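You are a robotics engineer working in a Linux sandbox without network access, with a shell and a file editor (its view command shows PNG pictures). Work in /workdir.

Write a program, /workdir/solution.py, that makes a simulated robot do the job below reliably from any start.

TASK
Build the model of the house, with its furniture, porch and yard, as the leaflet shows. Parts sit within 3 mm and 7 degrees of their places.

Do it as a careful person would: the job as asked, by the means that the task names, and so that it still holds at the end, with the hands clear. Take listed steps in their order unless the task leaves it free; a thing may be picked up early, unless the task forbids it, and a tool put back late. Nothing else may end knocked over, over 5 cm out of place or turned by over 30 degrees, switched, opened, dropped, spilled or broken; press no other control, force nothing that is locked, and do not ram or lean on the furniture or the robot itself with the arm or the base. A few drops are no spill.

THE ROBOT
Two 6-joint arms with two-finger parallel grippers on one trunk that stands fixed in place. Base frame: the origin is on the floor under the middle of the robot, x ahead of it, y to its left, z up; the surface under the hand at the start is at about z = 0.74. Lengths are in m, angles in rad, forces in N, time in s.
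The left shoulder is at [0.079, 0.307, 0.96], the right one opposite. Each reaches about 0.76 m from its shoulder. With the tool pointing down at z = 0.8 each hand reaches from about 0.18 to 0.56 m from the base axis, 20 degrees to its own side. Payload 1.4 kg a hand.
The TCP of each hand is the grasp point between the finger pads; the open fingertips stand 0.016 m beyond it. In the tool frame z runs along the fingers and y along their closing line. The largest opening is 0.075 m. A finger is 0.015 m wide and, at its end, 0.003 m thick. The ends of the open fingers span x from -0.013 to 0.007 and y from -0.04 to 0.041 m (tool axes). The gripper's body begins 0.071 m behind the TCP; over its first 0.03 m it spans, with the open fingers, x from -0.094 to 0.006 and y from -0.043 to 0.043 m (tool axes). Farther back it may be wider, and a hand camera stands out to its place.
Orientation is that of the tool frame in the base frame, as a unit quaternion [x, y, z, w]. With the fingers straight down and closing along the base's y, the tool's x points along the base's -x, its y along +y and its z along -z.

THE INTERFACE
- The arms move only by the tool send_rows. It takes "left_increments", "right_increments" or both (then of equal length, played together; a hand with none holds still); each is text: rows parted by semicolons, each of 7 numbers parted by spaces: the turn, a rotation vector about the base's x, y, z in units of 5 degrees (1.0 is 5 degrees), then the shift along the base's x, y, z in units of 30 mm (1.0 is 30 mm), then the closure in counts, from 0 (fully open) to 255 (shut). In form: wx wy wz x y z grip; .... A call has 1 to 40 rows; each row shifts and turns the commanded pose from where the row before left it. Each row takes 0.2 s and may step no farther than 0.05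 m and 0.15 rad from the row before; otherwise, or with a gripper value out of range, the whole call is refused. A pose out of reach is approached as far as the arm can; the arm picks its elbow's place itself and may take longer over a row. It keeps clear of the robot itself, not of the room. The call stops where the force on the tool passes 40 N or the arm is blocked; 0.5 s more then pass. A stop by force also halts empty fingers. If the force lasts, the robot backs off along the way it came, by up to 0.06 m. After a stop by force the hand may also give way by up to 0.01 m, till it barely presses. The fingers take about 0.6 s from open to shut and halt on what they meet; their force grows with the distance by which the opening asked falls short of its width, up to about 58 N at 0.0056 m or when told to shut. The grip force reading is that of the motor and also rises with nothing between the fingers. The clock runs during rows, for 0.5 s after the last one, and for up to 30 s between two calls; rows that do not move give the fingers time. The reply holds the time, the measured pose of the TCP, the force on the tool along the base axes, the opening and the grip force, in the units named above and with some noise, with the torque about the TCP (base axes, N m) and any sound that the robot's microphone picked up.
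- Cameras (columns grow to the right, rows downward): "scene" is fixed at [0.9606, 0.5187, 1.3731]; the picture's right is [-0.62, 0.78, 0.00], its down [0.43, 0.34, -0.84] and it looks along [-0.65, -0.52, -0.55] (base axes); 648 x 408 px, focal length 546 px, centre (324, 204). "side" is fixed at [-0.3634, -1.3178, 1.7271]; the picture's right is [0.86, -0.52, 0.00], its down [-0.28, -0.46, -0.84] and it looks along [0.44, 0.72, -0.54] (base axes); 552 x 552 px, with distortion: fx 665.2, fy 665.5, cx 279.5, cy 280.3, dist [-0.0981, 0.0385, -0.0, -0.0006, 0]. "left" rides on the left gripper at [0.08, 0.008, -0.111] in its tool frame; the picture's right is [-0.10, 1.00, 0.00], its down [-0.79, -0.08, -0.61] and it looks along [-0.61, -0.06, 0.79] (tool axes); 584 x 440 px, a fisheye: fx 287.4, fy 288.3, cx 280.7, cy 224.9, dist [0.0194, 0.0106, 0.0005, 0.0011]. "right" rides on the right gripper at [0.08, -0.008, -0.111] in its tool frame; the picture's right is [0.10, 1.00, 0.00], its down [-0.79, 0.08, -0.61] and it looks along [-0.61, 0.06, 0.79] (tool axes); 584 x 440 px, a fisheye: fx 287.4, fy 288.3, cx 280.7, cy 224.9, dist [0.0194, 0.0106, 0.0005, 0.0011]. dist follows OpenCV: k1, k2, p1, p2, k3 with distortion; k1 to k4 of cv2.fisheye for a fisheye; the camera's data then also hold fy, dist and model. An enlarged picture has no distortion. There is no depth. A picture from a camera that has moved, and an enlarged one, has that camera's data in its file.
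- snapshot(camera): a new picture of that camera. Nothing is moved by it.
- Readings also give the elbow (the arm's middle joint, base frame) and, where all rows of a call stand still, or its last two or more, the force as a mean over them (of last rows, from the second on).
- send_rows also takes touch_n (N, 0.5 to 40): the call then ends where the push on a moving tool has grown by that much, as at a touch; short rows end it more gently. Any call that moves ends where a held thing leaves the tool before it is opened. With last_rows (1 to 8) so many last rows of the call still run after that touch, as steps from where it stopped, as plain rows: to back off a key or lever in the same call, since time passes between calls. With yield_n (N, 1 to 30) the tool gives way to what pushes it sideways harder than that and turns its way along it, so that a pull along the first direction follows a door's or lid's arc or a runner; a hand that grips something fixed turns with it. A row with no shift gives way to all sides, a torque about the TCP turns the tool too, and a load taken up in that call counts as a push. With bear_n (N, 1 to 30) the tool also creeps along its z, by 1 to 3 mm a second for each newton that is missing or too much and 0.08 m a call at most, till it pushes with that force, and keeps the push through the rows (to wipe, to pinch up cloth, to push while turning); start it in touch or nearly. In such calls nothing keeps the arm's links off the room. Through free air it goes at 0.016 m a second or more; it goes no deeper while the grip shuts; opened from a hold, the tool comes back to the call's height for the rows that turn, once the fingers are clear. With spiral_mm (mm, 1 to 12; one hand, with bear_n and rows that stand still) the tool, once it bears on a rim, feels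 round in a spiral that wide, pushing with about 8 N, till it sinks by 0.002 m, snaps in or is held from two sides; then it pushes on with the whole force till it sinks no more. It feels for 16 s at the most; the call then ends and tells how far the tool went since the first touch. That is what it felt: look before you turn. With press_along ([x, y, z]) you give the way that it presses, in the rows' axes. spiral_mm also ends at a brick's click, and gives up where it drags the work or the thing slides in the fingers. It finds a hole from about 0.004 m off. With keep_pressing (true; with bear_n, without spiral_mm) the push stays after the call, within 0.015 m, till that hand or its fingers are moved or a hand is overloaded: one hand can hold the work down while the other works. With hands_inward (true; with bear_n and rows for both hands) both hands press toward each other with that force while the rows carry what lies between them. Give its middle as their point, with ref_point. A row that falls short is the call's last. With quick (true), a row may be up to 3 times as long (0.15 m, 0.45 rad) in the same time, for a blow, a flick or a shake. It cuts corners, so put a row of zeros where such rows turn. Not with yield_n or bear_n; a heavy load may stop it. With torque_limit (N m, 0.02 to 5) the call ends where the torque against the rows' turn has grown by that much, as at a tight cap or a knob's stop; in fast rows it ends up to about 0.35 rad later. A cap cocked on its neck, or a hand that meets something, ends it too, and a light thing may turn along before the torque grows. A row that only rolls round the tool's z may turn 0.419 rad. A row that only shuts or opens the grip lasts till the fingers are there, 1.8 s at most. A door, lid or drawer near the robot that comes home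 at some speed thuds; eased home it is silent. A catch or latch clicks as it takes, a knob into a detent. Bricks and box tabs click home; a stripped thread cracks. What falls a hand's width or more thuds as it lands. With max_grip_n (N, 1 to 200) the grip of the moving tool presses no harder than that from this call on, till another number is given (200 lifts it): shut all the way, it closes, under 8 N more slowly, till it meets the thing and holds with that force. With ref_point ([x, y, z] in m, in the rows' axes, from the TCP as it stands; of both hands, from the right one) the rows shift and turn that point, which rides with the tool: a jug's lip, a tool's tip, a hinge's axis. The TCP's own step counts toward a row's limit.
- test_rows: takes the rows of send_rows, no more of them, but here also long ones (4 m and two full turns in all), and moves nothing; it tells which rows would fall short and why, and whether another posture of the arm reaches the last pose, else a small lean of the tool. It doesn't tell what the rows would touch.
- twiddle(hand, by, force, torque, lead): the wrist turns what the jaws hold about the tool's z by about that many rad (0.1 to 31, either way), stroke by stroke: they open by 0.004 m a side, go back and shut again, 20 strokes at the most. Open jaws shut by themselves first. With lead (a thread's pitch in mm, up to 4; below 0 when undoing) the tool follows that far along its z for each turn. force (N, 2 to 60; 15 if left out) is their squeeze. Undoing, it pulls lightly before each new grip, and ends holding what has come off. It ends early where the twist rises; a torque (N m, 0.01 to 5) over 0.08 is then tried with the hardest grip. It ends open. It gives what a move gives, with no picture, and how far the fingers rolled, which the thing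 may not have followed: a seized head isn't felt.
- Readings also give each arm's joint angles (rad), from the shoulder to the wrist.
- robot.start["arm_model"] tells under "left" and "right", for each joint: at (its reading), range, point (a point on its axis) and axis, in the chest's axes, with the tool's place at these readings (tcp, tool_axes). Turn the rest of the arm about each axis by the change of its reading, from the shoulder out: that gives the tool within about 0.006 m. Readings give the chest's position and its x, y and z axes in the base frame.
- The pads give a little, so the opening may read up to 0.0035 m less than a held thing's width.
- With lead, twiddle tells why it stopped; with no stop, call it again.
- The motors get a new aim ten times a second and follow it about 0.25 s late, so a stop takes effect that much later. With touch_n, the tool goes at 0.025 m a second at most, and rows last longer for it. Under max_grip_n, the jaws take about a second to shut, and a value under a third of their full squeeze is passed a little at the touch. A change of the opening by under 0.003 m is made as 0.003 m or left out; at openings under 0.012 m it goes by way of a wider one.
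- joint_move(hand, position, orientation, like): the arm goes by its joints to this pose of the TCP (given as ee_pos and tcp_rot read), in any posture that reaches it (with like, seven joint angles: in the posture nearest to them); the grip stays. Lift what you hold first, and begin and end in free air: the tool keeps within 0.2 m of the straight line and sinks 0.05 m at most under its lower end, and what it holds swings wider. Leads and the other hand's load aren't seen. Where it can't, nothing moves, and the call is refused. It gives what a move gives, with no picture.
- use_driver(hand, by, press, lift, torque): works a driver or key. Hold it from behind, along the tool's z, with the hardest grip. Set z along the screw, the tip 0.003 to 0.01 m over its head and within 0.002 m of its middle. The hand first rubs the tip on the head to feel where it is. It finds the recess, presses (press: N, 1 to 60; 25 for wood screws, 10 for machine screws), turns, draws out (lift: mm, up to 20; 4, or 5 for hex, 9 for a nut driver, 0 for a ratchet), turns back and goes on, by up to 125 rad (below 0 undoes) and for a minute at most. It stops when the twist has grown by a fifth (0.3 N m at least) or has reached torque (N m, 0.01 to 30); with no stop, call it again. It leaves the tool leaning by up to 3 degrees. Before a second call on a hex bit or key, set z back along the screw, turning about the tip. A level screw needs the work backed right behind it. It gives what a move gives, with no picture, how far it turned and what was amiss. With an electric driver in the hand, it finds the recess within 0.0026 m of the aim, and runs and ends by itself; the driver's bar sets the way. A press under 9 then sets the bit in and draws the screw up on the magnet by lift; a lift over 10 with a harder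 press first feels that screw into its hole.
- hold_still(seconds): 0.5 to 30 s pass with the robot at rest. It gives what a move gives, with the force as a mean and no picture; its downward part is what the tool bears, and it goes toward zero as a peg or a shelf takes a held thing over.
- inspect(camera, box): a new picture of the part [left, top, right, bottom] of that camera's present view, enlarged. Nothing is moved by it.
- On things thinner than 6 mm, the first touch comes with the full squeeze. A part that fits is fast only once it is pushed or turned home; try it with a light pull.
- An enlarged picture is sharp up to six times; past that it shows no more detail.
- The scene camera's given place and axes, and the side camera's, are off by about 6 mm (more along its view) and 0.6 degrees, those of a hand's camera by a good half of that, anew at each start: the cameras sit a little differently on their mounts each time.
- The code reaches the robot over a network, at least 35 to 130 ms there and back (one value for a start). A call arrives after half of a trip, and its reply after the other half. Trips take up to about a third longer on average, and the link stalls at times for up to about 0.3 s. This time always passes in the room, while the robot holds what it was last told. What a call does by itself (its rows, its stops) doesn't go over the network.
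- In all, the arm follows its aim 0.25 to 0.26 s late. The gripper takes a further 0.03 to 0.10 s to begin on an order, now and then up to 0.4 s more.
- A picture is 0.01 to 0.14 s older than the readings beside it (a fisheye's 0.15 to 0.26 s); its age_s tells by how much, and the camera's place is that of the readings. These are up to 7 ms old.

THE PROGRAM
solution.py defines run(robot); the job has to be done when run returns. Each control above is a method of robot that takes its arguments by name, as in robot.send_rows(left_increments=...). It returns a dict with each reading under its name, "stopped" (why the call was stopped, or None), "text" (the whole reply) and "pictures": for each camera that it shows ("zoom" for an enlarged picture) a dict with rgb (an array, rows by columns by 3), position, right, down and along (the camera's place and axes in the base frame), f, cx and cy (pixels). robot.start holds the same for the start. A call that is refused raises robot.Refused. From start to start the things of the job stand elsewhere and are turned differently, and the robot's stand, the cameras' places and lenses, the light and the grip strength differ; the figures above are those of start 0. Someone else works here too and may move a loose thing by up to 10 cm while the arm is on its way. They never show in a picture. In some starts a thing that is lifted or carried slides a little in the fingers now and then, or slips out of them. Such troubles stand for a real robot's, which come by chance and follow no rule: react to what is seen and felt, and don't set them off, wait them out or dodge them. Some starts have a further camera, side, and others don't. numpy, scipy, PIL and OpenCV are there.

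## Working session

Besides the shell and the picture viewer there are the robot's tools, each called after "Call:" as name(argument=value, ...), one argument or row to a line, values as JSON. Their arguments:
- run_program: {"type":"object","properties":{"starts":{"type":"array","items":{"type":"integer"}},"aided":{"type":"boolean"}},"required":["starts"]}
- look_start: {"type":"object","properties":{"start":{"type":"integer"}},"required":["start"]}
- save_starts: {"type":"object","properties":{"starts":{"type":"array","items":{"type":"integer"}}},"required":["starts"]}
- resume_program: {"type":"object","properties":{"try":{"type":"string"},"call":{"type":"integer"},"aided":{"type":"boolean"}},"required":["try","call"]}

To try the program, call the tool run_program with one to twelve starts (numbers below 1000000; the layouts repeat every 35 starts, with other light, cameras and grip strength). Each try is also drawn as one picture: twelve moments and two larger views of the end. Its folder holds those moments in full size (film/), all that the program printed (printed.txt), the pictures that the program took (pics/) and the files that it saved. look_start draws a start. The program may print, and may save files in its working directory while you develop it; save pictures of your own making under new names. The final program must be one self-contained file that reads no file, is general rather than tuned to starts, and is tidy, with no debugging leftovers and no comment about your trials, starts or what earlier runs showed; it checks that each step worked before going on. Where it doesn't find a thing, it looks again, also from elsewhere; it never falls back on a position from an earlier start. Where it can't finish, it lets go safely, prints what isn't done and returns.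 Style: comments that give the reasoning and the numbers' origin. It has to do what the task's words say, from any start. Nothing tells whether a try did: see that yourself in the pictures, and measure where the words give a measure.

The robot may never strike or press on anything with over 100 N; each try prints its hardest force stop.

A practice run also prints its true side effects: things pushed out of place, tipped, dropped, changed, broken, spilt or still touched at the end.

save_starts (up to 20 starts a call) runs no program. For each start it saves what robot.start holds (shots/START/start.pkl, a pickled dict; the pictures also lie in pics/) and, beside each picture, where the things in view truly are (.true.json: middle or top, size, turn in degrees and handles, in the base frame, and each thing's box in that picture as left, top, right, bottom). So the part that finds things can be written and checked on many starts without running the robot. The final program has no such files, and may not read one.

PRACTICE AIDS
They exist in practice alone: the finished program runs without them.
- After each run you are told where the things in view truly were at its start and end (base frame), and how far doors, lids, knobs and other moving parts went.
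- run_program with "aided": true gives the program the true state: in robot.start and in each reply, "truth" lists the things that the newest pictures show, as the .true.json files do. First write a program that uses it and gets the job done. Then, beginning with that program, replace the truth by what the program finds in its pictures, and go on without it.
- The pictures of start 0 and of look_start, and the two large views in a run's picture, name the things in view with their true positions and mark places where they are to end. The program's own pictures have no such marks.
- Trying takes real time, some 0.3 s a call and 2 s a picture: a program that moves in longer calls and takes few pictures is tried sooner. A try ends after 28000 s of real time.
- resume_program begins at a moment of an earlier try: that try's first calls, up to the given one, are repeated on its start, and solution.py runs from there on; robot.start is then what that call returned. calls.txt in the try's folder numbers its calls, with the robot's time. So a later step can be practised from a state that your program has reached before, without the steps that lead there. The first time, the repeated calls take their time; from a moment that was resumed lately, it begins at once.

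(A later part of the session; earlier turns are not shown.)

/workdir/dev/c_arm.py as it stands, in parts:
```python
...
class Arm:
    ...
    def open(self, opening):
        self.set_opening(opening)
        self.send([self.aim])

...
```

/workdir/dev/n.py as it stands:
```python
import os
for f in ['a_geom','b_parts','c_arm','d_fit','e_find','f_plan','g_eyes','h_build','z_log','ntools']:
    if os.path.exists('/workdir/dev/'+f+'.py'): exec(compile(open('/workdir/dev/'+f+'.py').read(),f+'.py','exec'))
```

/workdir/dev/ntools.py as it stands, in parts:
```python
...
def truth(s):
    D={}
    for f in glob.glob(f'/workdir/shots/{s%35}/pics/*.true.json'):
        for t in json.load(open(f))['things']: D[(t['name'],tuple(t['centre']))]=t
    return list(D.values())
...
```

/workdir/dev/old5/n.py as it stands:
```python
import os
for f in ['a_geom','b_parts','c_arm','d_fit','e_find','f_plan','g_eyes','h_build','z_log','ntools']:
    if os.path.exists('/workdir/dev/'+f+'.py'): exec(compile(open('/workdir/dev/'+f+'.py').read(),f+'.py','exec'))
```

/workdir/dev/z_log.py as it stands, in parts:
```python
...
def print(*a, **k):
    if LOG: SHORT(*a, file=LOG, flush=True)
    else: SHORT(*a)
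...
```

View /workdir/v/a.png

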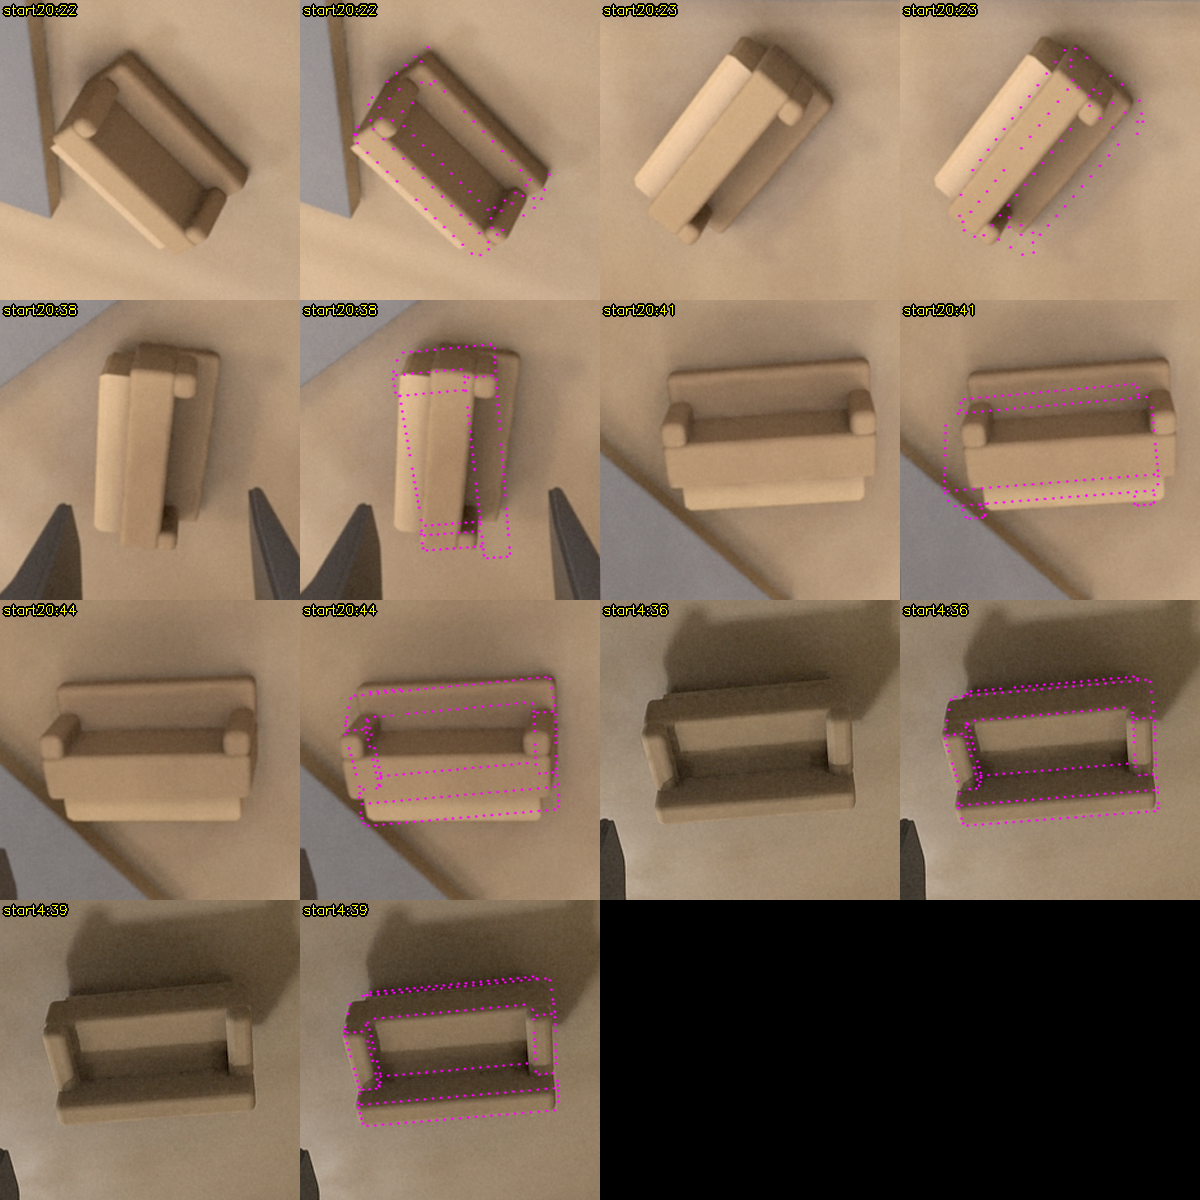

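```bash
cd /workdir/dev; cat f_plan.py
```

```text
# ----------------------------------------------------------------------------------------------
# Planning: which hand takes a part by which grasp, and the way there. Costs are in units of
# "about as risky as a tool that leans by 45 degrees"; what can't be done costs inf.
# ----------------------------------------------------------------------------------------------

TAKE_GAP, LEAVE_GAP = 14 * MM, 8 * MM  # how much wider than a part the fingers are before and after
STANDOFF = 40 * MM                     # a hand looks at a part from here, and leaves it to here
OVERHEAD = 16 * MM                     # a part arrives this far above where it could touch its seat
MARGIN = 18 * MM                       # what a travelling hand keeps from everything
# From its camera, a hand's fingers are seen between 30 and 55 degrees off the tool's axis.
CLEAR_VIEW, BEHIND_FINGERS = 18 * DEG, 42 * DEG
REGRASP = 5                            # the cost of changing the grasp on the way


class Part(Body):
    def __init__(self, kind, T=None, parent=None):
        super().__init__(kind.shape, T, parent)
        self.kind, self.lost = kind, T is None
        self.shunned = []  # the grasps that have failed on it
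        self.alarm = GONE  # the support below which it is doubted
        self.searches = self.reseats = 0
        self.buried = False  # it sits badly, and what covers it has to come off
        self.squared = None  # in a hand: how it was meant to sit in the fingers

    @property
    def placed(self):
        """Whether it has ever been seen."""
        return self.local is not None

    @property
    def seated(self):
        return isinstance(self.parent, Part)

    @property
    def play(self):
        """How it may stand in a seat, as a covariance: the narrower its foot, the more it can lean and turn."""
        x, y, _ = np.ptp(self.shape.corners[self.shape.corners[:, 2] <= 0], axis=0) / MM
        axes = np.kron(np.eye(2), self.local[:3, :3])
        return axes @ spread(np.minimum((30 / y, 30 / x, 80 / max(x, y)), 3.5), (0.8, 0.8, 0.4)) @ axes.T

    def square(self):
        """The pads draw a held part between them and square it up; it can only slide and turn along them."""
        self.local = nudged(self.squared, difference(self.local, self.squared) * (0, 1, 0, 1, 0, 1))

    def near(self, other, margin=0):
        return length(self.middle - other.middle) < self.shape.radius + margin


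class Seat(Part):
    """A place for a part. Its gates are the heights at which the part has to be threaded on its way down."""

    def __init__(self, kind, local, parent, gates=None, below=None):
        super().__init__(kind, local, parent)
        self.gates, self.below = gates or (kind.depth,), below  # below is the seat of what it is on

    def above(self, height):
        return self.T @ pose(p=Z * height)

    @property
    def ideal(self):
        """Where it would be if what it is on had no play."""
        return self.below.ideal @ self.local if self.below else self.T

    def way_round(self, part):
        turns = self.kind.turns
        return turns[length(difference(inv(self.T) @ part.T, turns)[:, :3]).argmin()]

    def landing(self, part):
        """Where a part comes to stand that is let go just above it."""
        turn = self.way_round(part)
        return self.T @ nudged(turn, difference(inv(self.T) @ part.T, turn) * (0, 0, 1, 1, 1, 0))

    def misfit(self, part):
        """How far the part's middle is from its ideal place, and by how much it is turned."""
        T, turned = inv(self.ideal) @ part.T, inv(self.T @ self.way_round(part)) @ part.T
        turns = length(difference(turned, np.eye(4))[:3]) if len(self.kind.turns) <= 4 else angle(T[:3, 2], Z)
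        return length(apply(T, self.shape.middle) - self.shape.middle), turns

    def holds(self, part):
        """Whether the part is down in it, whatever it makes of the play."""
        *aside, height = apply(inv(self.T), part.T[:3, 3])
        return part.kind is self.kind and np.hypot(*aside) < 4.5 * MM and abs(height) < 3 * MM and self.misfit(part)[1] < 9 * DEG

    def true(self, part):
        """The task allows 3 mm and 7 degrees. Some is kept for the error of measuring, and for the play of what the floor carries."""
        return all(np.less(self.misfit(part), ((1.4 if self.kind is FLOOR else 2.4) * MM, 5 * DEG)))

    def tolerates(self, part):
        return all(np.less(self.misfit(part), (2.9 * MM, 6.5 * DEG)))


def backed(tool, distance=STANDOFF):
    return tool @ pose(p=-Z * distance)


def rate(arm, tools, openings, obstacles, spare):
    """The cost of each row of tool poses; its first pose is the one at the work."""
    shape = tools.shape[:-3]
    tools, openings = tools.reshape(-1, *tools.shape[-3:]), np.broadcast_to(openings, shape).ravel().clip(None, WIDEST)
    cost, ease, room = np.full(len(tools), np.inf), np.ones(len(tools)), np.ones(len(tools))
    ok = np.flatnonzero((slack(joints_for(arm.side, tools[:, 0])) > -0.35) & (tools[:, 0, 2, 2] < 0.3))
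    for k in range(tools.shape[1]):
        if len(ok):
            q = arm.joints(tools[ok, k], 2)
            ease[ok] = np.minimum(ease[ok], slack(q))
            q, ok = q[ease[ok] > spare], ok[ease[ok] > spare]
        if len(ok):
            room[ok] = np.minimum(room[ok], arm.clearance(q, openings[ok], obstacles))
            ok = ok[room[ok] > (spare - 0.05) * 0.03]
    cost[ok] = ((angle(tools[ok, 0, :3, 2], -Z) / (45 * DEG)) ** 2 + 2 * (1 - np.minimum(ease[ok] / 0.3, 1)) ** 2
                + 2 * (1 - np.minimum(room[ok] / (5 * MM), 1)) ** 2)
    return cost.reshape(shape)


def take_costs(arm, kind, T, grasps, widths, obstacles, spare=0.05):
    """For a part that stands at T: by grasp and by the way round."""
    tools = T @ kind.turns @ grasps[:, None]
    ways = np.stack([tools, backed(tools), shifted(tools, Z * (kind.depth + 10 * MM))], 2)
    return rate(arm, ways, widths[:, None] + TAKE_GAP, obstacles, spare)


def put_costs(arm, seat, grasps, widths, obstacles, spare=0.05, short=0):
    """By grasp and by the way round. The part is let go short of its seat by this much."""
    held = seat.kind.turns @ grasps[:, None]
    low = seat.above(short) @ held
    ways = np.stack([low, seat.above(seat.gates[0] + OVERHEAD) @ held, backed(low, STANDOFF / 2)], 2)
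    return rate(arm, ways, widths[:, None] + LEAVE_GAP, obstacles, spare)


def route(arm, goal, obstacles):
    """Joint angles to go through to goal, keeping a margin from all things, except near the two ends."""
    ends = np.array([arm.q, goal])
    load = arm.cargo
    opening = arm.opening if arm.load else max(arm.opening, WIDEST * (1 - arm.grip / 255))
    room = arm.clearances(ends, opening, obstacles, load)

    def free(q):
        need = (room - MM + slope * length((q[:, None] - ends) * LEVERS)[..., None]).min(1).clip(None, margin)
        return (arm.clearances(q, opening, obstacles, load) >= need).all(1)

    tools = arm.tool(ends)
    exits = [way for d in (0.03, 0.06, 0.1) for way in (shifted(tools, Z * d), backed(tools, d))]
    for slope, count, margin in ((0.25, 0, MARGIN), (0.25, 150, MARGIN), (0.1, 400, MARGIN), (0.05, 400, MARGIN / 2), (0, 400, MARGIN / 3)):
        between = ends[0] + RANDOM.uniform(-0.2, 1.2, (count, 1)).clip(0, 1) * (ends[1] - ends[0])
        between += RANDOM.normal(size=(count, 6)) * RANDOM.uniform(0, 0.35, (count, 1))
        nodes = arm.joints(np.concatenate([*exits, shifted(arm.tool(between), RANDOM.uniform(0, 0.18, (count, 1)) * Z)]), 1)
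        nodes = np.vstack([arm.trail[-8 if count else -1:], nodes[slack(nodes) > 0]])
        nodes = np.vstack([ends, nodes[free(nodes)][:70]])
        span = length((nodes[:, None] - nodes) * LEVERS)
        cost, sound = span + 0.04, set()
        # Legs are checked only as the shortest way comes to need them.
        for _ in range(150):
            distance, before = dijkstra(cost, indices=0, return_predecessors=True)
            if np.isinf(distance[1]):
                break
            path = [1]
            while path[0]:
                path.insert(0, before[path[0]])
            for a, b in itertools.pairwise(path):
                if (a, b) not in sound and not free(np.linspace(nodes[a], nodes[b], int(span[a, b] / 0.01) + 3)).all():
                    cost[a, b] = cost[b, a] = np.inf
                    break
                sound.add((a, b))
            else:
                return nodes[path[1:]]
    raise NoWay(f'the {arm.name} arm has no free way')


def viewpoints(arm, target, distances, obstacles, bearing=CLEAR_VIEW):
    """The joint angles from which the hand's camera has target at this angle from the tool's axis."""
    azimuth, pitch, roll, distance = (v.ravel() for v in np.meshgrid(
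        np.arange(0, 360, 20) * DEG, np.arange(10, 81, 14) * DEG, np.array([0, -35, 35, -70, 70]) * DEG, distances))
    sight = about(2, azimuth) @ about(1, -pitch) @ about(2, roll)
    R = sight @ about(1, bearing) @ DOWN
    q = arm.joints(pose(R, target + sight[:, :, 2] * distance[:, None] - R @ inv(arm.hand.local)[:3, 3]), 2)
    q = q[slack(q) > 0.1]
    return q[arm.clearance(q, WIDEST, obstacles, arm.cargo) > MARGIN] if len(q) else q


def telling(eye, body, others, blind):
    """How many of a body's edge points show from eye, and how well they tell its place along blind."""
    points, along = body.shape.seen_edges(apply(inv(body.T), eye), body.shape.radius / 16)
    sight = apply(body.T, points) - eye
    across = unit(np.cross(sight, along @ body.T[:3, :3].T))[cast(others, eye, unit(sight)) > length(sight) - 0.3 * MM]
    return (0.08 + (across @ blind) ** 2).sum()


def meetings(giver, taker, given, taken, widths, part, obstacles):
    """The giver's joint angles at which both hands can have the part by these grasps, or None."""
    places = np.array(list(itertools.product((0.27, 0.33, 0.39), (-0.12, -0.04, 0.04, 0.12), (0.88, 0.93, 0.98, 1.03))))
    poses = pose(Rotation.random(6000, RANDOM).as_matrix(), RANDOM.choice(places, 6000)) @ pose(p=-part.shape.middle)
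    poses = poses[(slack(joints_for(giver.side, poses @ given)) > 0.1) & (slack(joints_for(taker.side, poses @ taken)) > 0.1)]
    if not len(poses):
        return None
    cost = poses[:, 2, 3] * 10  # the lower, the shorter a fall
    for arm, grasp, width in zip((giver, taker), (given, taken), widths):
        cost = cost + rate(arm, np.stack([poses @ grasp, backed(poses @ grasp)], 1), width + TAKE_GAP, obstacles, 0.15)
    for k in np.argsort(cost)[:min(12, np.isfinite(cost).sum())]:
        q = giver.joints(poses[k] @ given)
        taking = taker.joints(np.array([poses[k] @ taken, backed(poses[k] @ taken)]))
        if (gaps(apply(poses[k], part.shape.skin(8 * MM)), 0, obstacles).min() > 15 * MM
                and taker.clearance(taking, widths[1] + TAKE_GAP, giver.bodies(q, widths[0] + LEAVE_GAP)).min() > 2 * MM):
            return q
    return None


def next_move(arms, part, seat, spots, obstacles, spare):
    """The first move of the cheapest way to get a part into its seat.

    ('take', arm, grasp, width), ('put', arm, seat, turn) or ('pass', giver, q, taker, grasp, width).
    If no one grasp will do, the part is set down at one of the spots, or changes hands, or both.
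    """
    kind, holder = part.kind, next((arm for arm in arms if arm.load is part), None)
    grasps, widths, costs = kind.grasps
    for grasp in part.shunned:
        costs = costs + 1.5 * np.exp(-length(difference(kind.turns @ grasps[:, None], grasp) / six(20, 6)).min(1) ** 2)
    if holder:
        own = inv(part.local)[None], np.array([holder.opening + MM])
        starts = {holder: (np.zeros(1), *own)}
    else:
        taking = {arm: take_costs(arm, kind, part.T, grasps, widths, obstacles, spare) + costs[:, None] for arm in arms}
        starts = {arm: (cost.min(1), grasps, widths) for arm, cost in taking.items()}
    allowance = (min(spare, 0), kind.drop) if holder else (0.05, 0)
    options = []

    def offer(cost, arm, i, move):
        if np.isfinite(cost):
            grasp = None if holder else kind.turns[taking[arm][i].argmin()] @ grasps[i]
            options.append((cost, move if holder else ('take', arm, grasp, widths[i])))

    def offer_puts(place, then):
        for arm, (cost, held, held_widths) in starts.items():
            some = np.flatnonzero(np.isfinite(cost))
            if len(some):
                total = put_costs(arm, place, held[some], held_widths[some], obstacles, *allowance) + cost[some, None] + then
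                i, k = np.unravel_index(total.argmin(), total.shape)
                offer(total.min(), arm, some[i], ('put', arm, place, kind.turns[k]))

    def best():
        return min(options, key=lambda option: option[0], default=(np.inf, None))

    offer_puts(seat, 0)
    if spots and best()[0] > REGRASP + 3:
        finish = {arm: put_costs(arm, seat, grasps, widths, obstacles).min(1) + costs for arm in arms}
        useful = []
        for spot in spots():
            then = min((take_costs(arm, kind, spot.T, grasps[ok], widths[ok], obstacles).min(1) + cost[ok]).min(initial=np.inf)
                       for arm, cost in finish.items() for ok in [np.isfinite(cost)])
            if np.isfinite(then) and (holder or length(spot.middle - part.middle) > 5 * MM):
                useful.append((spot, then + REGRASP))
                offer_puts(*useful[-1])
            if len(options) > 8:
                break
        if best()[0] > 2 * REGRASP + 5:
            for giver, (cost, held, held_widths) in starts.items():
                taker = next(arm for arm in arms if arm is not giver)
                onward = np.min([finish[taker]] + [put_costs(taker, spot, grasps, widths, obstacles).min(1) + then + costs
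                                                   for spot, then in useful[:4]], 0)
                for total, i, grasp, width in passes(kind, cost, held, held_widths, onward)[:25]:
                    q = meetings(giver, taker, held[i], grasp, (held_widths[i], width), part, obstacles)
                    if q is not None:
                        offer(total + REGRASP, giver, i, ('pass', giver, q, taker, grasp, width))
                        break
    if not options:
        raise NoWay(f'no grasp brings the {kind.name} to its place')
    return best()[1]


def passes(kind, cost, held, held_widths, onward):
    """Pairs of grasps that leave room for both hands, cheapest first: cost, giver's number, grasp, width."""
    grasps, widths, _ = kind.grasps
    turns = kind.turns[::max(1, len(kind.turns) // 4)]
    takers = np.flatnonzero(np.isfinite(onward))
    takers = takers[np.argsort(onward[takers] + RANDOM.random(len(takers)))[:70]]
    pairs = []
    for i in np.argsort(cost + RANDOM.random(len(cost)))[:min(20, np.isfinite(cost).sum())] if len(takers) else ():
        giver = [Body(hand_shape(round((held_widths[i] + LEAVE_GAP) / MM)), held[i])]
        tools = turns[:, None] @ grasps[takers]
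        room = gaps(apply(tools, hand_points(np.minimum(widths[takers] + TAKE_GAP, WIDEST))), HAND_RADII, giver).min(2)
        pairs += [(cost[i] + onward[takers[j]] + 2 * (1 - min(room[k, j] / (10 * MM), 1)), i, tools[k, j], widths[takers[j]])
                  for k, j in zip(*np.nonzero(room > 3 * MM))]
    return sorted(pairs, key=lambda pair: pair[0])
```

```bash
cd /workdir/dev; ./lg 025_start19 0 2000 'TROUBLE|TAKE|PUT|HAND|near |RESEAT' | cut -c1-150 | awk 'NR>0' | tail -62
```

```text
TROUBLE c205 step 1 the sofa does not show in the right hand
 PUT c205 right sofa seat (387.1 -72.7 771.1 yaw 175.1 lean 0.0) lean 10
TROUBLE c218 step 1 the sofa does not show in the right hand
 PUT c218 right sofa seat (387.0 -72.8 771.1 yaw 175.1 lean 0.0) lean 10
TROUBLE c245 step 1 the sofa does not show in the right hand
 PUT c245 right sofa seat (387.0 -72.7 771.0 yaw 175.1 lean 0.0) lean 10
TROUBLE c249 step 1 the sofa does not show in the right hand
 PUT c249 right sofa seat (387.0 -72.7 771.0 yaw 175.1 lean 0.0) lean 10
  near sofa 0.49 (387.3 -72.6 770.1 yaw -4.9 lean 0.4) [-0.1 0.6 -179.9 0.4 -0.1 -1 ] 0.6s
 TAKE c281 left sofa (387.4 -72.6 770.2 yaw -4.9 lean 0.5) width 49.6 lean 10 [0 7 12]
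 PUT c289 left sofa SPOT (400.6 24.9 778.5 yaw 116.4 lean 0.0) lean 10
 TAKE c303 right sofa (401.1 24.4 778.0 yaw 116.0 lean 0.3) width 24.0 lean 0 [0 0 9]
 PUT c311 right sofa seat (386.9 -72.9 771.1 yaw 175.0 lean 0.1) lean 0
 TAKE c328 left table (211.9 332.4 755.8 yaw 89.6 lean 0.1) width 25.6 lean 10 [0 0 18]
 PUT c336 left table SPOT (257.1 -52.0 778.6 yaw -87.3 lean 0.1) lean 10
 TAKE c351 left table (257.0 -53.0 779.0 yaw 93.0 lean 0.4) width 25.6 lean 0 [0 0 18]
 PUT c360 left table seat (328.0 -55.9 771.1 yaw 175.2 lean 0.0) lean 0
 TAKE c378 left doorway_w (241.3 197.5 760.8 yaw 89.7 lean 0.2) width 6.0 lean 0 [0 0 46]
 PUT c387 left doorway_w seat (364.2 -7.2 771.0 yaw 175.0 lean 0.1) lean 0
 TAKE c405 left long_bric (331.3 197.1 760.7 yaw 89.7 lean 0.2) width 6.0 lean 20 [0 0 46]
 PUT c413 left long_bric seat (355.6 -110.5 771.2 yaw -4.9 lean 0.1) lean 20
 TAKE c437 left short_bri (436.0 131.5 760.8 yaw -0.3 lean 0.2) width 6.0 lean 10 [0 0 46]
 PUT c444 left short_bri seat (288.0 -52.6 771.3 yaw -94.9 lean 0.1) lean 10
 TAKE c477 left short_bri (436.4 221.5 760.5 yaw -0.3 lean 0.2) width 6.0 lean 30 [0 0 46]
 PUT c488 left short_bri seat (431.7 -65.0 771.1 yaw 85.1 lean 0.1) lean 30
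 TAKE c524 right column (463.0 -443.6 762.4 yaw 89.7 lean 0.2) width 10.0 lean 10 [0 0 36]
 PUT c533 right column seat (385.6 19.3 771.1 yaw 175.0 lean 0.2) lean 10
 TAKE c553 right column (253.0 -442.6 762.6 yaw 89.7 lean 0.2) width 10.0 lean 10 [0 0 36]
 PUT c560 right column seat (347.7 22.9 771.1 yaw 175.1 lean 0.2) lean 10
TROUBLE c584 step 9 no grasp brings the porch roof to its place
  near porch roof 0.69 (309.9 25.2 771.1 yaw 2.7 lean 0.3) [-0.2 -0.4 0 -0.4 0 0.2] 0.3s
TROUBLE c590 step 9 no grasp brings the porch roof to its place
  near porch roof 0.60 (310.0 25.6 771.8 yaw 3.0 lean 1.2) [-0.9 -0.4 0.3 0.1 0.4 0.8] 0.2s
TROUBLE c594 step 9 no grasp brings the porch roof to its place
  near porch roof 0.66 (310.1 25.6 771.6 yaw 3.0 lean 1.0) [0.1 0.1 0 0.2 0 -0.2] 0.2s
TROUBLE c598 step 9 no grasp brings the porch roof to its place
  near porch roof 0.63 (310.1 25.4 771.2 yaw 2.9 lean 0.6) [1.3 0.2 -0.1 -0.1 -0.1 -0.4] 0.4s
TROUBLE c602 step 9 no grasp brings the porch roof to its place
  near porch roof 0.64 (310.2 25.5 771.4 yaw 3.0 lean 0.6) [-0.8 -0.1 0.1 0.2 0 0.2] 0.2s
TROUBLE c606 step 9 no grasp brings the porch roof to its place
  near porch roof 0.64 (310.2 25.4 771.3 yaw 3.0 lean 0.8) [-0.2 -0.1 0 0 -0.1 -0.1] 0.2s
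TROUBLE c610 step 9 no grasp brings the porch roof to its place
  near porch roof 0.63 (310.1 25.4 771.3 yaw 3.0 lean 0.6) [0.2 0.1 -0.1 0 0.1 0 ] 0.2s
TROUBLE c614 step 9 no grasp brings the porch roof to its place
  near porch roof 0.60 (310.2 25.4 771.4 yaw 3.0 lean 0.7) [-0.1 0 0.1 0 0 0.1] 0.2s
TROUBLE c618 step 9 no grasp brings the porch roof to its place
  near porch roof 0.63 (310.1 25.5 771.2 yaw 2.9 lean 0.6) [0.1 0 -0.1 0 0 -0.2] 0.2s
TROUBLE c622 step 9 no grasp brings the porch roof to its place
  near porch roof 0.63 (310.2 25.5 771.3 yaw 3.0 lean 0.6) [0.2 -0.1 0.1 0.1 0 0.1] 0.4s
TROUBLE c626 step 9 no grasp brings the porch roof to its place
  near porch roof 0.64 (310.3 25.4 771.3 yaw 3.0 lean 0.9) [-0.6 0 0 0.1 -0.1 0 ] 0.2s
TROUBLE c630 step 9 no grasp brings the porch roof to its place
  near porch roof 0.62 (310.5 25.8 771.3 yaw 2.9 lean 1.7) [-0.7 -0.2 -0.1 0.2 0.4 0.1] 0.5s
 TAKE c634 right porch_roo (310.5 25.8 771.3 yaw 2.9 lean 1.7) width 58.0 lean 2 [0 7 7]
TROUBLE c639 step 9 the porch roof needs another grasp
TROUBLE c639 step 9 no grasp brings the porch roof to its place
  near porch roof 0.62 (309.9 24.9 771.0 yaw 2.7 lean 0.8) [0.2 -0.2 0.5 -0.3 -0.3 0.1] 0.2s
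TROUBLE c646 step 9 no grasp brings the porch roof to its place
  near porch roof 0.64 (310.1 25.2 771.4 yaw 2.9 lean 1.5) [-0.7 -0.3 0.3 0.2 0.3 0.4] 0.2s
TROUBLE c650 step 9 no grasp brings the porch roof to its place
  near porch roof 0.62 (310.2 25.3 771.3 yaw 2.9 lean 0.4) [1.3 0.4 0 0.2 0.1 -0.1] 0.2s
TROUBLE c654 step 9 no grasp brings the porch roof to its place
```

```bash
cd /workdir/dev; ./lg 025_start19 0 205 'TROUBLE|TAKE|PUT|HAND|PASS|near |find |RESEAT' | cut -c1-150 | head -60; ls /workdir/runs/025_start19 | head -20
```

```text
  find roof 1 700 0.49 (413.8 -307.8 757.0 yaw 89.8 lean 0.1) 7.1s
  find upper floor 1 700 0.54 (228.6 -302.4 757.4 yaw -90.6 lean 0.4) 7.3s
  find porch roof 1 700 0.41 (484.5 344.4 747.9 yaw 26.2 lean 2.6) 3.9s
  find tree 1 700 0.38 (300.8 -411.2 759.5 yaw -17.5 lean 1.4) 3.2s
  find table 1 700 0.49 (211.9 332.0 756.3 yaw 90.1 lean 2.4) 3.1s
  find bed 1 700 0.50 (406.3 384.3 756.5 yaw -156.2 lean 1.2) 2.6s
  find sofa 1 700 0.29 (499.6 430.4 741.4 yaw 172.5 lean 11.5) 1.8s
  near sofa 0.31 (500.1 430.8 740.0 yaw 172.7 lean 9.3) [-2.1 1.6 0.2 0.5 0.4 -1.4] 0.5s
  near roof 0.49 (414.1 -308.2 755.7 yaw 89.7 lean 0.9) [0 0.8 -0.1 0.3 -0.4 -1.3] 0.3s
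  near upper floor 0.58 (228.7 -302.2 757.4 yaw -90.4 lean 0.2) [0 -0.2 0.2 0.1 0.2 0 ] 0.9s
  near porch roof 0.59 (484.8 344.1 749.0 yaw 26.3 lean 1.1) [-3.1 1.3 0.1 0.3 -0.3 1.1] 0.4s
  near tree 0.56 (302.6 -411.4 758.1 yaw -19.4 lean 0.4) [0.4 -1.7 -1.9 1.8 -0.2 -1.4] 0.3s
  near table 0.57 (211.9 332.4 755.8 yaw 89.6 lean 0.1) [1.9 -1.2 -0.5 -0.1 0.4 -0.4] 0.8s
  near bed 0.66 (406.6 384.0 755.8 yaw -156.5 lean 0.7) [-0.4 1.8 -0.2 0.3 -0.2 -0.7] 0.5s
 TAKE c106 left sofa (500.1 430.8 740.0 yaw 172.7 lean 9.3) width 49.6 lean 2 [0 1 10]
TROUBLE c108 step 1 the sofa does not show before the left hand
  near sofa 0.34 (498.0 424.7 746.5 yaw -8.2 lean 20.8) [6.1 17.4 178.1 -2 -6.1 6.5] 0.4s
 TAKE c112 left sofa (498.0 424.7 746.5 yaw -8.2 lean 20.8) width 49.6 lean 1 [0 7 12]
TROUBLE c114 step 1 the sofa does not show before the left hand
  near sofa 0.51 (498.1 424.9 750.9 yaw -7.0 lean 75.4) [-54.1 7.4 2.2 0 0.2 4.4] 0.5s
 TAKE c118 left sofa (498.1 424.9 750.9 yaw -7.0 lean 75.4) width 49.6 lean 25 [0 -5 6]
TROUBLE c121 step 1 the sofa does not show before the left hand
  near sofa 0.53 (498.3 422.4 750.9 yaw 171.8 lean 91.6) [23.6 175.9 20.1 0.2 -2.6 0 ] 0.9s
 TAKE c126 left porch_roo (484.8 344.1 749.0 yaw 26.3 lean 1.1) width 30.0 lean 1 [0 0 11]
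 PUT c133 left porch_roo SPOT (311.2 25.5 771.1 yaw -177.4 lean 0.0) lean 0
TROUBLE c147 step 1 no grasp brings the sofa to its place
  near sofa 0.58 (498.3 422.7 751.4 yaw 172.2 lean 91.5) [0.1 -0.1 0.4 0 0.4 0.6] 1.1s
TROUBLE c153 step 1 no grasp brings the sofa to its place
  near sofa 0.59 (498.3 422.7 751.3 yaw -7.5 lean 90.5) [-23.8 -178.1 3.2 0 0 -0.1] 0.6s
 TAKE c157 left sofa (498.3 422.7 751.3 yaw -7.5 lean 90.5) width 49.6 lean 29 [0 -5 6]
 TAKE c166 right sofa (329.9 127.9 930.8 yaw -156.9 lean 64.5) width 24.0 lean 67 [0 0 9]
 PUT c177 right sofa seat (386.5 -73.5 771.1 yaw 175.1 lean 0.0) lean 10
TROUBLE c191 step 1 the sofa does not show in the right hand
 PUT c191 right sofa seat (387.0 -73.0 771.1 yaw 175.1 lean 0.0) lean 10
TROUBLE c205 step 1 the sofa does not show in the right hand
 PUT c205 right sofa seat (387.1 -72.7 771.1 yaw 175.1 lean 0.0) lean 10
calls.txt
film
film.png
log.txt
pics
printed.txt
rec
solution.py
```

```bash
cd /workdir/dev; cat > b1.py <<'E'
exec(open('n.py').read())
for s in range(35):
    T=truth(s); b=[t for t in T if 'base' in t['name']][0]
    out=[]
    for t in T:
        n=t['name']
        if any(k in n for k in ('sofa','table','bed','porch')) and 'work' not in n:
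            c=t['centre']; out.append('%s(%.0f %.0f %.0f)'%(n[:9],c[0]*1e3,c[1]*1e3,c[2]*1e3))
    print(s,'base(%.0f %.0f %s)'%(b['centre'][0]*1e3,b['centre'][1]*1e3,[v for k,v in b.items() if 'turn' in k or 'yaw' in k]),*sorted(out))
E
python3 b1.py
```

```text
0 base(345 -31 [-94.0]) porch col(260 -440 785) porch col(470 -440 785) porch roo(432 313 761) tiny bed(295 365 764) tiny dini(215 335 764) tiny sofa(314 432 755)
1 base(345 -50 [-90.0]) porch col(260 -440 785) porch col(470 -440 785) porch roo(511 358 761) tiny bed(409 365 764) tiny dini(239 363 764) tiny sofa(326 317 764)
2 base(315 -26 [89.0]) porch col(260 -440 785) porch col(470 -440 785) porch roo(507 326 761) tiny bed(407 440 755) tiny dini(245 427 753) tiny sofa(316 378 764)
3 base(345 -50 [-90.0]) porch col(260 -440 785) porch col(470 -440 785) porch roo(468 437 752) tiny bed(367 406 762) tiny dini(215 335 764) tiny sofa(532 362 760)
4 base(341 -80 [-96.0]) porch col(260 -490 785) porch col(470 -490 785) porch roo(459 348 761) tiny bed(357 323 764) tiny dini(215 285 764) tiny sofa(522 406 755)
5 base(395 -100 [-90.0]) porch col(310 -490 785) porch col(520 -490 785) porch roo(593 269 757) tiny bed(377 385 755) tiny dini(265 285 764) tiny sofa(485 390 755)
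6 base(359 -15 [-12.0]) porch col(260 -440 785) porch col(470 -440 785) porch roo(402 380 761) tiny bed(403 306 764) tiny dini(241 398 764) tiny sofa(491 435 755)
7 base(345 -50 [-90.0]) porch col(260 -440 785) porch col(470 -440 785) porch roo(526 419 752) tiny bed(345 343 764) tiny dini(244 370 764) tiny sofa(286 441 755)
8 base(345 -100 [-90.0]) porch col(260 -490 785) porch col(470 -490 785) porch roo(414 386 752) tiny bed(536 344 755) tiny dini(244 336 764) tiny sofa(300 290 764)
9 base(395 -100 [-90.0]) porch col(310 -490 785) porch col(520 -490 785) porch roo(349 367 758) tiny bed(465 383 755) tiny dini(285 342 764) tiny sofa(417 294 764)
10 base(445 -100 [-90.0]) porch col(360 -490 785) porch col(570 -490 785) porch roo(608 265 761) tiny bed(585 380 755) tiny dini(315 285 764) tiny sofa(379 359 761)
11 base(374 -99 [-91.0]) porch col(284 -488 785) porch col(494 -491 785) porch roo(397 360 760) tiny bed(468 299 764) tiny dini(275 350 764) tiny sofa(319 293 764)
12 base(345 -50 [-90.0]) porch col(260 -440 785) porch col(470 -440 785) porch roo(513 344 761) tiny bed(363 324 764) tiny dini(215 335 764) tiny sofa(499 415 755)
13 base(395 -100 [-90.0]) porch col(310 -490 785) porch col(520 -490 785) porch roo(547 348 761) tiny bed(530 284 764) tiny dini(265 285 764) tiny sofa(397 364 755)
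14 base(345 -50 [-90.0]) porch col(260 -440 785) porch col(470 -440 785) porch roo(542 308 757) tiny bed(385 430 755) tiny dini(215 335 764) tiny sofa(496 368 764)
15 base(445 -100 [-90.0]) porch col(360 -490 785) porch col(570 -490 785) porch roo(557 385 752) tiny bed(643 330 755) tiny dini(341 332 764) tiny sofa(476 304 764)
16 base(384 -101 [-92.0]) porch col(288 -489 785) porch col(498 -495 785) porch roo(486 340 761) tiny bed(376 313 764) tiny dini(264 287 764) tiny sofa(562 362 755)
17 base(345 -50 [-90.0]) porch col(260 -440 785) porch col(470 -440 785) porch roo(499 386 761) tiny bed(368 319 764) tiny dini(245 383 764) tiny sofa(535 317 755)
18 base(395 -100 [-90.0]) porch col(310 -490 785) porch col(520 -490 785) porch roo(448 310 761) tiny bed(306 383 755) tiny dini(288 274 764) tiny sofa(372 384 755)
19 base(367 -28 [175.0]) porch col(260 -440 785) porch col(470 -440 785) porch roo(488 348 761) tiny bed(409 387 764) tiny dini(215 335 764) tiny sofa(501 434 752)
20 base(345 -50 [-90.0]) porch col(260 -440 785) porch col(470 -440 785) porch roo(340 437 752) tiny bed(483 301 764) tiny dini(215 335 764) tiny sofa(469 435 752)
21 base(395 -100 [-90.0]) porch col(310 -490 785) porch col(520 -490 785) porch roo(317 366 758) tiny bed(544 374 755) tiny dini(265 285 764) tiny sofa(421 277 764)
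22 base(353 -60 [-87.0]) porch col(260 -440 785) porch col(470 -440 785) porch roo(357 416 757) tiny bed(354 352 764) tiny dini(215 335 764) tiny sofa(477 364 764)
23 base(445 -100 [-90.0]) porch col(360 -490 785) porch col(570 -490 785) porch roo(643 340 757) tiny bed(514 296 764) tiny dini(342 275 764) tiny sofa(546 368 759)
24 base(345 -50 [-90.0]) porch col(260 -440 785) porch col(470 -440 785) porch roo(472 437 752) tiny bed(537 334 759) tiny dini(235 354 764) tiny sofa(329 368 764)
25 base(345 -50 [-90.0]) porch col(260 -440 785) porch col(470 -440 785) porch roo(528 382 759) tiny bed(262 438 755) tiny dini(215 335 764) tiny sofa(376 334 764)
26 base(345 -100 [-90.0]) porch col(260 -490 785) porch col(470 -490 785) porch roo(490 419 752) tiny bed(438 296 764) tiny dini(240 296 764) tiny sofa(340 387 755)
27 base(345 -50 [-90.0]) porch col(260 -440 785) porch col(470 -440 785) porch roo(373 438 752) tiny bed(541 378 755) tiny dini(220 435 755) tiny sofa(326 363 764)
28 base(357 2 [2.0]) porch col(260 -440 785) porch col(470 -440 785) porch roo(290 407 760) tiny bed(539 336 755) tiny dini(215 335 764) tiny sofa(499 431 755)
29 base(337 -52 [94.0]) porch col(260 -440 785) porch col(470 -440 785) porch roo(535 381 752) tiny bed(450 317 764) tiny dini(242 340 764) tiny sofa(357 428 755)
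30 base(345 -50 [-90.0]) porch col(260 -440 785) porch col(470 -440 785) porch roo(303 382 761) tiny bed(474 343 764) tiny dini(229 408 762) tiny sofa(380 408 762)
31 base(380 -96 [-90.0]) porch col(293 -486 785) porch col(503 -487 785) porch roo(320 367 759) tiny bed(489 290 764) tiny dini(274 270 764) tiny sofa(438 390 755)
32 base(349 -51 [-90.0]) porch col(264 -441 785) porch col(474 -441 785) porch roo(445 383 761) tiny bed(341 420 759) tiny dini(218 334 764) tiny sofa(295 312 764)
33 base(365 -78 [167.0]) porch col(260 -440 785) porch col(470 -440 785) porch roo(296 327 761) tiny bed(458 437 755) tiny dini(215 335 764) tiny sofa(377 420 755)
34 base(345 -100 [-90.0]) porch col(260 -490 785) porch col(470 -490 785) porch roo(495 338 761) tiny bed(336 390 755) tiny dini(240 366 760) tiny sofa(370 288 764)
```

```bash
cd /workdir/dev; cat > b2.py <<'E'
import re,glob,sys,collections,numpy as np
D=collections.defaultdict(list)
for f in sorted(glob.glob('/workdir/runs/%s*/log.txt'%sys.argv[1])):
    for l in open(f):
        m=re.match(r'\s+m(\d+) c(\d+) p\[(.*?)\] (\w+) .*?s (.*?) \|(.*)',l)
        if not m: continue
        sub=re.findall(r'(\w+)\[',m.group(6)); sub=[s for s in sub if s!='cam']
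        if not sub: continue
        for n,v,c in re.findall(r'(\w+) ([\d.]+)/(\d+)',m.group(5)):
            if n==sub[-1] and n!='lawn_base': D[n,len(m.group(3).split(','))].append(float(v))
for k in sorted(D): v=np.array(D[k]); print(k,len(v),np.percentile(v,[0,5,25,50,75]).round(2))
E
python3 b2.py 025; sed -n 1,200p z_log.py | grep -n "def \|class " ; cat a2.py; grep -n "class Shape" -A48 a_geom.py
```

```text
('bed', 1) 10 [0.64 0.64 0.65 0.66 0.69]
('bed', 2) 340 [0.63 0.68 0.69 0.71 0.72]
('chimney_p', 1) 4 [0.57 0.57 0.59 0.61 0.62]
('chimney_p', 2) 16 [0.63 0.64 0.65 0.68 0.69]
('column', 1) 14 [0.63 0.64 0.64 0.66 0.67]
('column', 2) 56 [0.55 0.61 0.67 0.68 0.71]
('doorway_w', 1) 7 [0.65 0.65 0.68 0.7  0.71]
('doorway_w', 2) 28 [0.68 0.7  0.73 0.74 0.76]
('long_blue', 1) 8 [0.58 0.58 0.59 0.66 0.68]
('long_blue', 2) 32 [0.69 0.71 0.75 0.76 0.77]
('long_bric', 1) 8 [0.57 0.58 0.63 0.66 0.67]
('long_bric', 2) 34 [0.68 0.68 0.73 0.75 0.76]
('porch_roo', 1) 8 [0.53 0.54 0.57 0.62 0.65]
('porch_roo', 2) 29 [0.65 0.65 0.7  0.72 0.74]
('roof', 1) 4 [0.57 0.58 0.61 0.64 0.68]
('roof', 2) 17 [0.62 0.62 0.64 0.65 0.67]
('short_blu', 1) 9 [0.6  0.62 0.66 0.67 0.68]
('short_blu', 2) 63 [0.63 0.66 0.71 0.72 0.75]
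('short_bri', 1) 14 [0.56 0.6  0.62 0.64 0.67]
('short_bri', 2) 93 [0.66 0.7  0.74 0.76 0.76]
('sign', 1) 7 [0.66 0.67 0.69 0.69 0.7 ]
('sign', 2) 28 [0.7  0.71 0.72 0.74 0.76]
('sofa', 1) 18 [0.33 0.36 0.42 0.49 0.62]
('sofa', 2) 56 [0.43 0.46 0.48 0.56 0.66]
('table', 1) 14 [0.56 0.57 0.62 0.65 0.7 ]
('table', 2) 43 [0.63 0.64 0.68 0.72 0.74]
('tree', 1) 16 [0.63 0.64 0.66 0.68 0.68]
('tree', 2) 46 [0.65 0.67 0.69 0.7  0.72]
('upper_flo', 1) 7 [0.7  0.7  0.72 0.76 0.77]
('upper_flo', 2) 26 [0.7  0.71 0.73 0.75 0.76]
6:def d6(d): return (d / six(1, 1)).round(1)
7:def p6(T): return '(%.1f %.1f %.1f yaw %.1f lean %.1f)' % (*(T[:3, 3] / MM), np.degrees(np.arctan2(T[1, 0], T[0, 0])), np.degrees(angle(T[:3, 2], Z)))
8:def name_of(b): return getattr(getattr(b, 'kind', None), 'name', 'cam' if b.shape is FIELD or b.shape is None else 'body').replace(' ', '_')[:9]
13:class Packer(pickle.Pickler):
14:    def persistent_id(self, o):
18:    def reducer_override(self, o):
21:class Unpacker(pickle.Unpickler):
23:    def persistent_load(self, n):
29:    def find_class(self, module, name):
36:def dump(o, name):
38:def load(folder, name, robot=None):
40:class Recorder:
41:    def __init__(self, robot):
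44:    def keep(self, r):
48:    def __getattr__(self, name):
49:        def call(**k):
56:def wrap(owner, name):
57:    def deco(f):
65:def print(*a, **k):
68:def both(*a): SHORT(*a); LOG and print(*a)
70:def _(old, pairs, others, priors, reach):
73:def calls(self): return getattr(self.robot, 'calls', 0)
75:def _(old, self, views, subject=None, doubt=None, keep=(), reach=3 * MM):
84:def _(old, self):
89:def _(old, self, views, part, doubt):
94:def _(old, self, view, bodies, prior, reach):
96:    def spy(pairs, others, body, cov): log.append(support(LAST['m'])); log.append(nudged(prior[0], LAST['d'][body])); return inner(pairs, others, body, cov)
102:def _(old, self, views):
105:def _(old, self, views):
109:def _(old, self, *a):
114:def _(old, self, seat, part):
120:def _(old, self, view, seeds=None):
123:def _(old, self, arm):
126:def _(old, *a):
129:def _(old, self, views):
132:def _(old, self, *a):
136:def _(old, self, kind, rests, places):
139:def _(old, self, kind, T0):
142:def _(old, self, part):
147:def err(arm, goal): return d6(difference(arm.hand.T @ pose(p=Z * .009), goal @ pose(p=Z * .009)))
149:def _(old, self, goal, *a, **k):
152:def _(old, self, aims, *a, **k):
155:def _(old, self, force):
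158:def _(old, self, arm, goal):
161:def _(old, self, arm, part, grasp, width):
164:def _(old, self, arm, seat, turn):
170:def _(old, self, *a, **k):
175:def _(old, self):
exec(open('n.py').read())
F=glob.glob('/workdir/runs/%s*'%sys.argv[1])[0]
for n in sys.argv[2:]:
    sc,a=load(F,'m%03d'%int(n)); a=list(a)
    for v in a[0]: v.camera.shape=FIELD
    if a[1] and a[1].parent and a[1].parent in [x.hand for x in sc.arms]: a[2]=in_hand(a[1])
    LAST['n']=int(n)-1; sc.measure(*a)
172:class Shape:
173-    """patches are (low corner, high corner, colour): boxes within which the surface is painted over."""
174-
175-    def __init__(self, solids, lines=(), patches=()):
176-        self.solids, self.patches = solids, patches
177-        self.corners = np.vstack([s.corners for s in solids])
178-        self.low, self.high = self.corners.min(0), self.corners.max(0)
179-        self.middle = (self.low + self.high) / 2
180-        self.radius = length(self.corners - self.middle).max()
181-        self.planes = np.vstack([s.planes for s in solids])
182-        self.first = np.cumsum([0] + [len(s.planes) for s in solids[:-1]])
183-        edges = [e for s in solids for e in s.edges]
184-        self.edges = np.array(edges + list(lines))
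185-        self.painted = np.arange(len(self.edges)) >= len(edges)
186-
187-    def distance(self, points):
188-        """Signed distance of points; beyond corners it is on the small, safe side."""
189-        heights = self.planes[:, :3] @ points.T + self.planes[:, 3:]
190-        return np.min([part.max(0) for part in np.split(heights, self.first[1:])], 0)
191-
192-    def cast(self, origin, rays):
193-        """Where origin + t * ray first meets the shape: t, or inf for a miss."""
194-        slope = rays @ self.planes[:, :3].T
195-        slope[np.abs(slope) < 1e-12] = 1e-12
196-        t = -(self.planes[:, :3] @ origin + self.planes[:, 3]) / slope
197-        enter = np.maximum.reduceat(np.where(slope < 0, t, -np.inf), self.first, axis=1)
198-        leave = np.minimum.reduceat(np.where(slope > 0, t, np.inf), self.first, axis=1)
199-        return np.where((enter > leave) | (enter < 0), np.inf, enter).min(1)
200-
201-    def colours(self, points):
202-        """The name of the colour at each of these points of the surface."""
203-        heights = np.maximum.reduceat(points @ self.planes[:, :3].T + self.planes[:, 3], self.first, axis=1)
204-        names = np.array([s.colour for s in self.solids], object)[np.abs(heights).argmin(1)]
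205-        for low, high, colour in self.patches:
206-            names[np.all((points / MM > low) & (points / MM < high), 1)] = colour
207-        return names
208-
209-    @functools.cache
210-    def edge_samples(self, spacing):
211-        """Points along the edges: place, direction, and the normals of the two faces that meet there."""
212-        a, b = self.edges[:, 0], self.edges[:, 1]
213-        count = np.round(length(b - a) / spacing).astype(int).clip(length(b - a) > 0.3 * spacing, None)
214-        which = np.repeat(np.arange(len(a)), count)
215-        along = np.concatenate([(np.arange(n) + 0.5) / max(n, 1) for n in count])
216-        points = a[which] + along[:, None] * (b - a)[which]
217-        n1, n2, painted = self.edges[which, 2], self.edges[which, 3], self.painted[which]
218-        keep, normals = np.ones(len(points), bool), []
219-        for n, m in ((n1, n2), (n2, n1)):
220-            beyond, off = 0.2 * MM * unit(m - n * (m * n).sum(1, keepdims=True)), 0.05 * MM * n
```

```bash
cd /workdir/dev; mkdir -p old8; cp [a-h]_*.py z_*.py old8/; head -22 a_geom.py; cat sf.py; cat ed.py; sed -n 220,240p a_geom.py
```

```text
import contextlib
import functools
import itertools

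import cv2
import numpy as np
from scipy.optimize import linear_sum_assignment
from scipy.sparse.csgraph import dijkstra
from scipy.spatial import ConvexHull
from scipy.spatial.transform import Rotation

MM = 1e-3
DEG = np.pi / 180
X, Y, Z = np.eye(3)
RANDOM = np.random.default_rng(0)


class Trouble(Exception):
    """A step didn't work out; the builder takes stock and tries again."""


class NoWay(Trouble):
if 'MM' not in globals(): exec(open('n.py').read())
import re
def shape_fit(make,P,groups,free,reaches=(4,3,2,1.5,1.2,1.2),sigma=3):
    """groups: (views, others, body, cov). Joint fit of parameters and poses."""
    P=dict(P); T0=[g[2].local for g in groups]
    for reach in reaches:
        sh=make(**P); E=sh.edges[:,:2]; D=[]
        for k in free:
            ends=make(**(P|{k:P[k]+.02})).edges[:,:2].reshape(-1,3); e=E.reshape(-1,3)
            D.append(((ends[length(e[:,None]-ends).argmin(1)]-e)/.02).reshape(E.shape))
        D=np.array(D); n=len(free); H=np.zeros((n+6*len(groups),)*2); g=np.zeros(len(H)); H[:n,:n]=np.eye(n)/sigma**2; tot=[]
        for i,(views,others,body,cov) in enumerate(groups):
            body.shape=sh; s=slice(n+6*i,n+6*i+6); H[s,s]+=np.linalg.inv(cov); g[s]+=np.linalg.solve(cov,difference(body.local,T0[i]))
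            for v in views:
                m=Matches(v,body,others,reach*MM,4)
                if m.count<4: continue
                r,w,world,normal=m.terms(reach*MM/3); w=2*np.sqrt(w*min(1,100/m.count)); tot.append((m.support(),m.count))
                ab=E[:,1]-E[:,0]; t=(((m.points[:,None]-E[:,0])*ab).sum(-1)/(ab*ab).sum(1)).clip(0,1); k=length(m.points[:,None]-E[:,0]-t[...,None]*ab).argmin(1); t=t[np.arange(len(k)),k]
                dP=D[:,k,0]*(1-t)[:,None]+D[:,k,1]*t[:,None]
                J=np.zeros((len(r),len(g))); J[:,:n]=(dP*(normal@body.T[:3,:3])).sum(-1).T
                axes=body.parent.T[:3,:3] if body.parent else np.eye(3); J[:,s]=np.c_[np.cross(world-body.T[:3,3],normal)@axes,normal@axes]; J*=w[:,None]; H+=J.T@J; g+=J.T@(r*w)
        step=-np.linalg.solve(H,g); sd=np.sqrt(np.diag(np.linalg.inv(H)))
        for j,k in enumerate(free): P[k]+=step[j]
        for i,gr in enumerate(groups): gr[2].local=nudged(gr[2].local,step[n+6*i:n+6*i+6])
        tot=np.sum(tot,0); SHORT('%.3f'%(tot[0]/tot[1]),*('%s=%.2f'%(k,P[k]) for k in free),flush=True)
    SHORT('sd',sd[:n].round(2)); return P
def measurements(run,regex):
    F=glob.glob('/workdir/runs/%s*'%run)[0]
    return [(F,int(re.match(r'\s*m(\d+)',l)[1])) for l in open(F+'/log.txt') if re.match(r'\s*m\d+ c',l) and re.search(regex,l)]
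def quiet(): 
    global LOG; globals()['print']=lambda *a,**k:None
def sub(f,a,b,n=1):
    s=open(f).read(); assert s.count(a)>=1,(f,a); assert n==0 or s.count(a)==1,(f,a,s.count(a)); open(f,'w').write(s.replace(a,b))
def between(f,a,b,new):
    s=open(f).read(); i=s.index(a); j=s.index(b,i+1) if b else len(s); open(f,'w').write(s[:i]+new+s[j:])
            beyond, off = 0.2 * MM * unit(m - n * (m * n).sum(1, keepdims=True)), 0.05 * MM * n
            # Where two solids join flush there is no edge to be seen: the face runs on beyond it.
            keep &= (self.distance(points + beyond - off) > 0) | (self.distance(points + beyond + off) < 0)
            # A face that is covered by another solid leaves the edge a mere line on the other face.
            normals.append(np.where(self.distance(points - beyond + off)[:, None] < 0, m, n))
        keep |= painted | (self.colours(points + 0.1 * MM * n1) != self.colours(points - 0.1 * MM * (n1 + n2)))
        return tuple(v[keep] for v in (points, unit(b - a)[which], *normals))

    def seen_edges(self, eye, spacing):
        """The edge points that show from eye, were nothing in the way: place and direction; a foreshortened edge has fewer."""
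        points, along, n1, n2 = self.edge_samples(2.0 ** np.round(np.log2(spacing)))
        sight = unit(eye - points)
        c1, c2 = (n1 * sight).sum(1), (n2 * sight).sum(1)
        shortening = length(np.cross(along, sight))
        # The facets of a round body show only as its outline. Lines on a face that is seen edge-on can't be told apart.
        facets = (1 * DEG < angle(n1, n2)) & (angle(n1, n2) < 37 * DEG)
        ok = np.where(facets, c1 * c2 < 0, np.maximum(c1, c2) > 0.15) & (shortening > 0.25)
        ok &= np.diff(np.floor(np.cumsum(shortening)), prepend=0) > 0
        ok[ok] = self.cast(eye, -sight[ok]) > length(eye - points[ok]) - 0.3 * MM
        return points[ok], along[ok] / shortening[ok, None]
```

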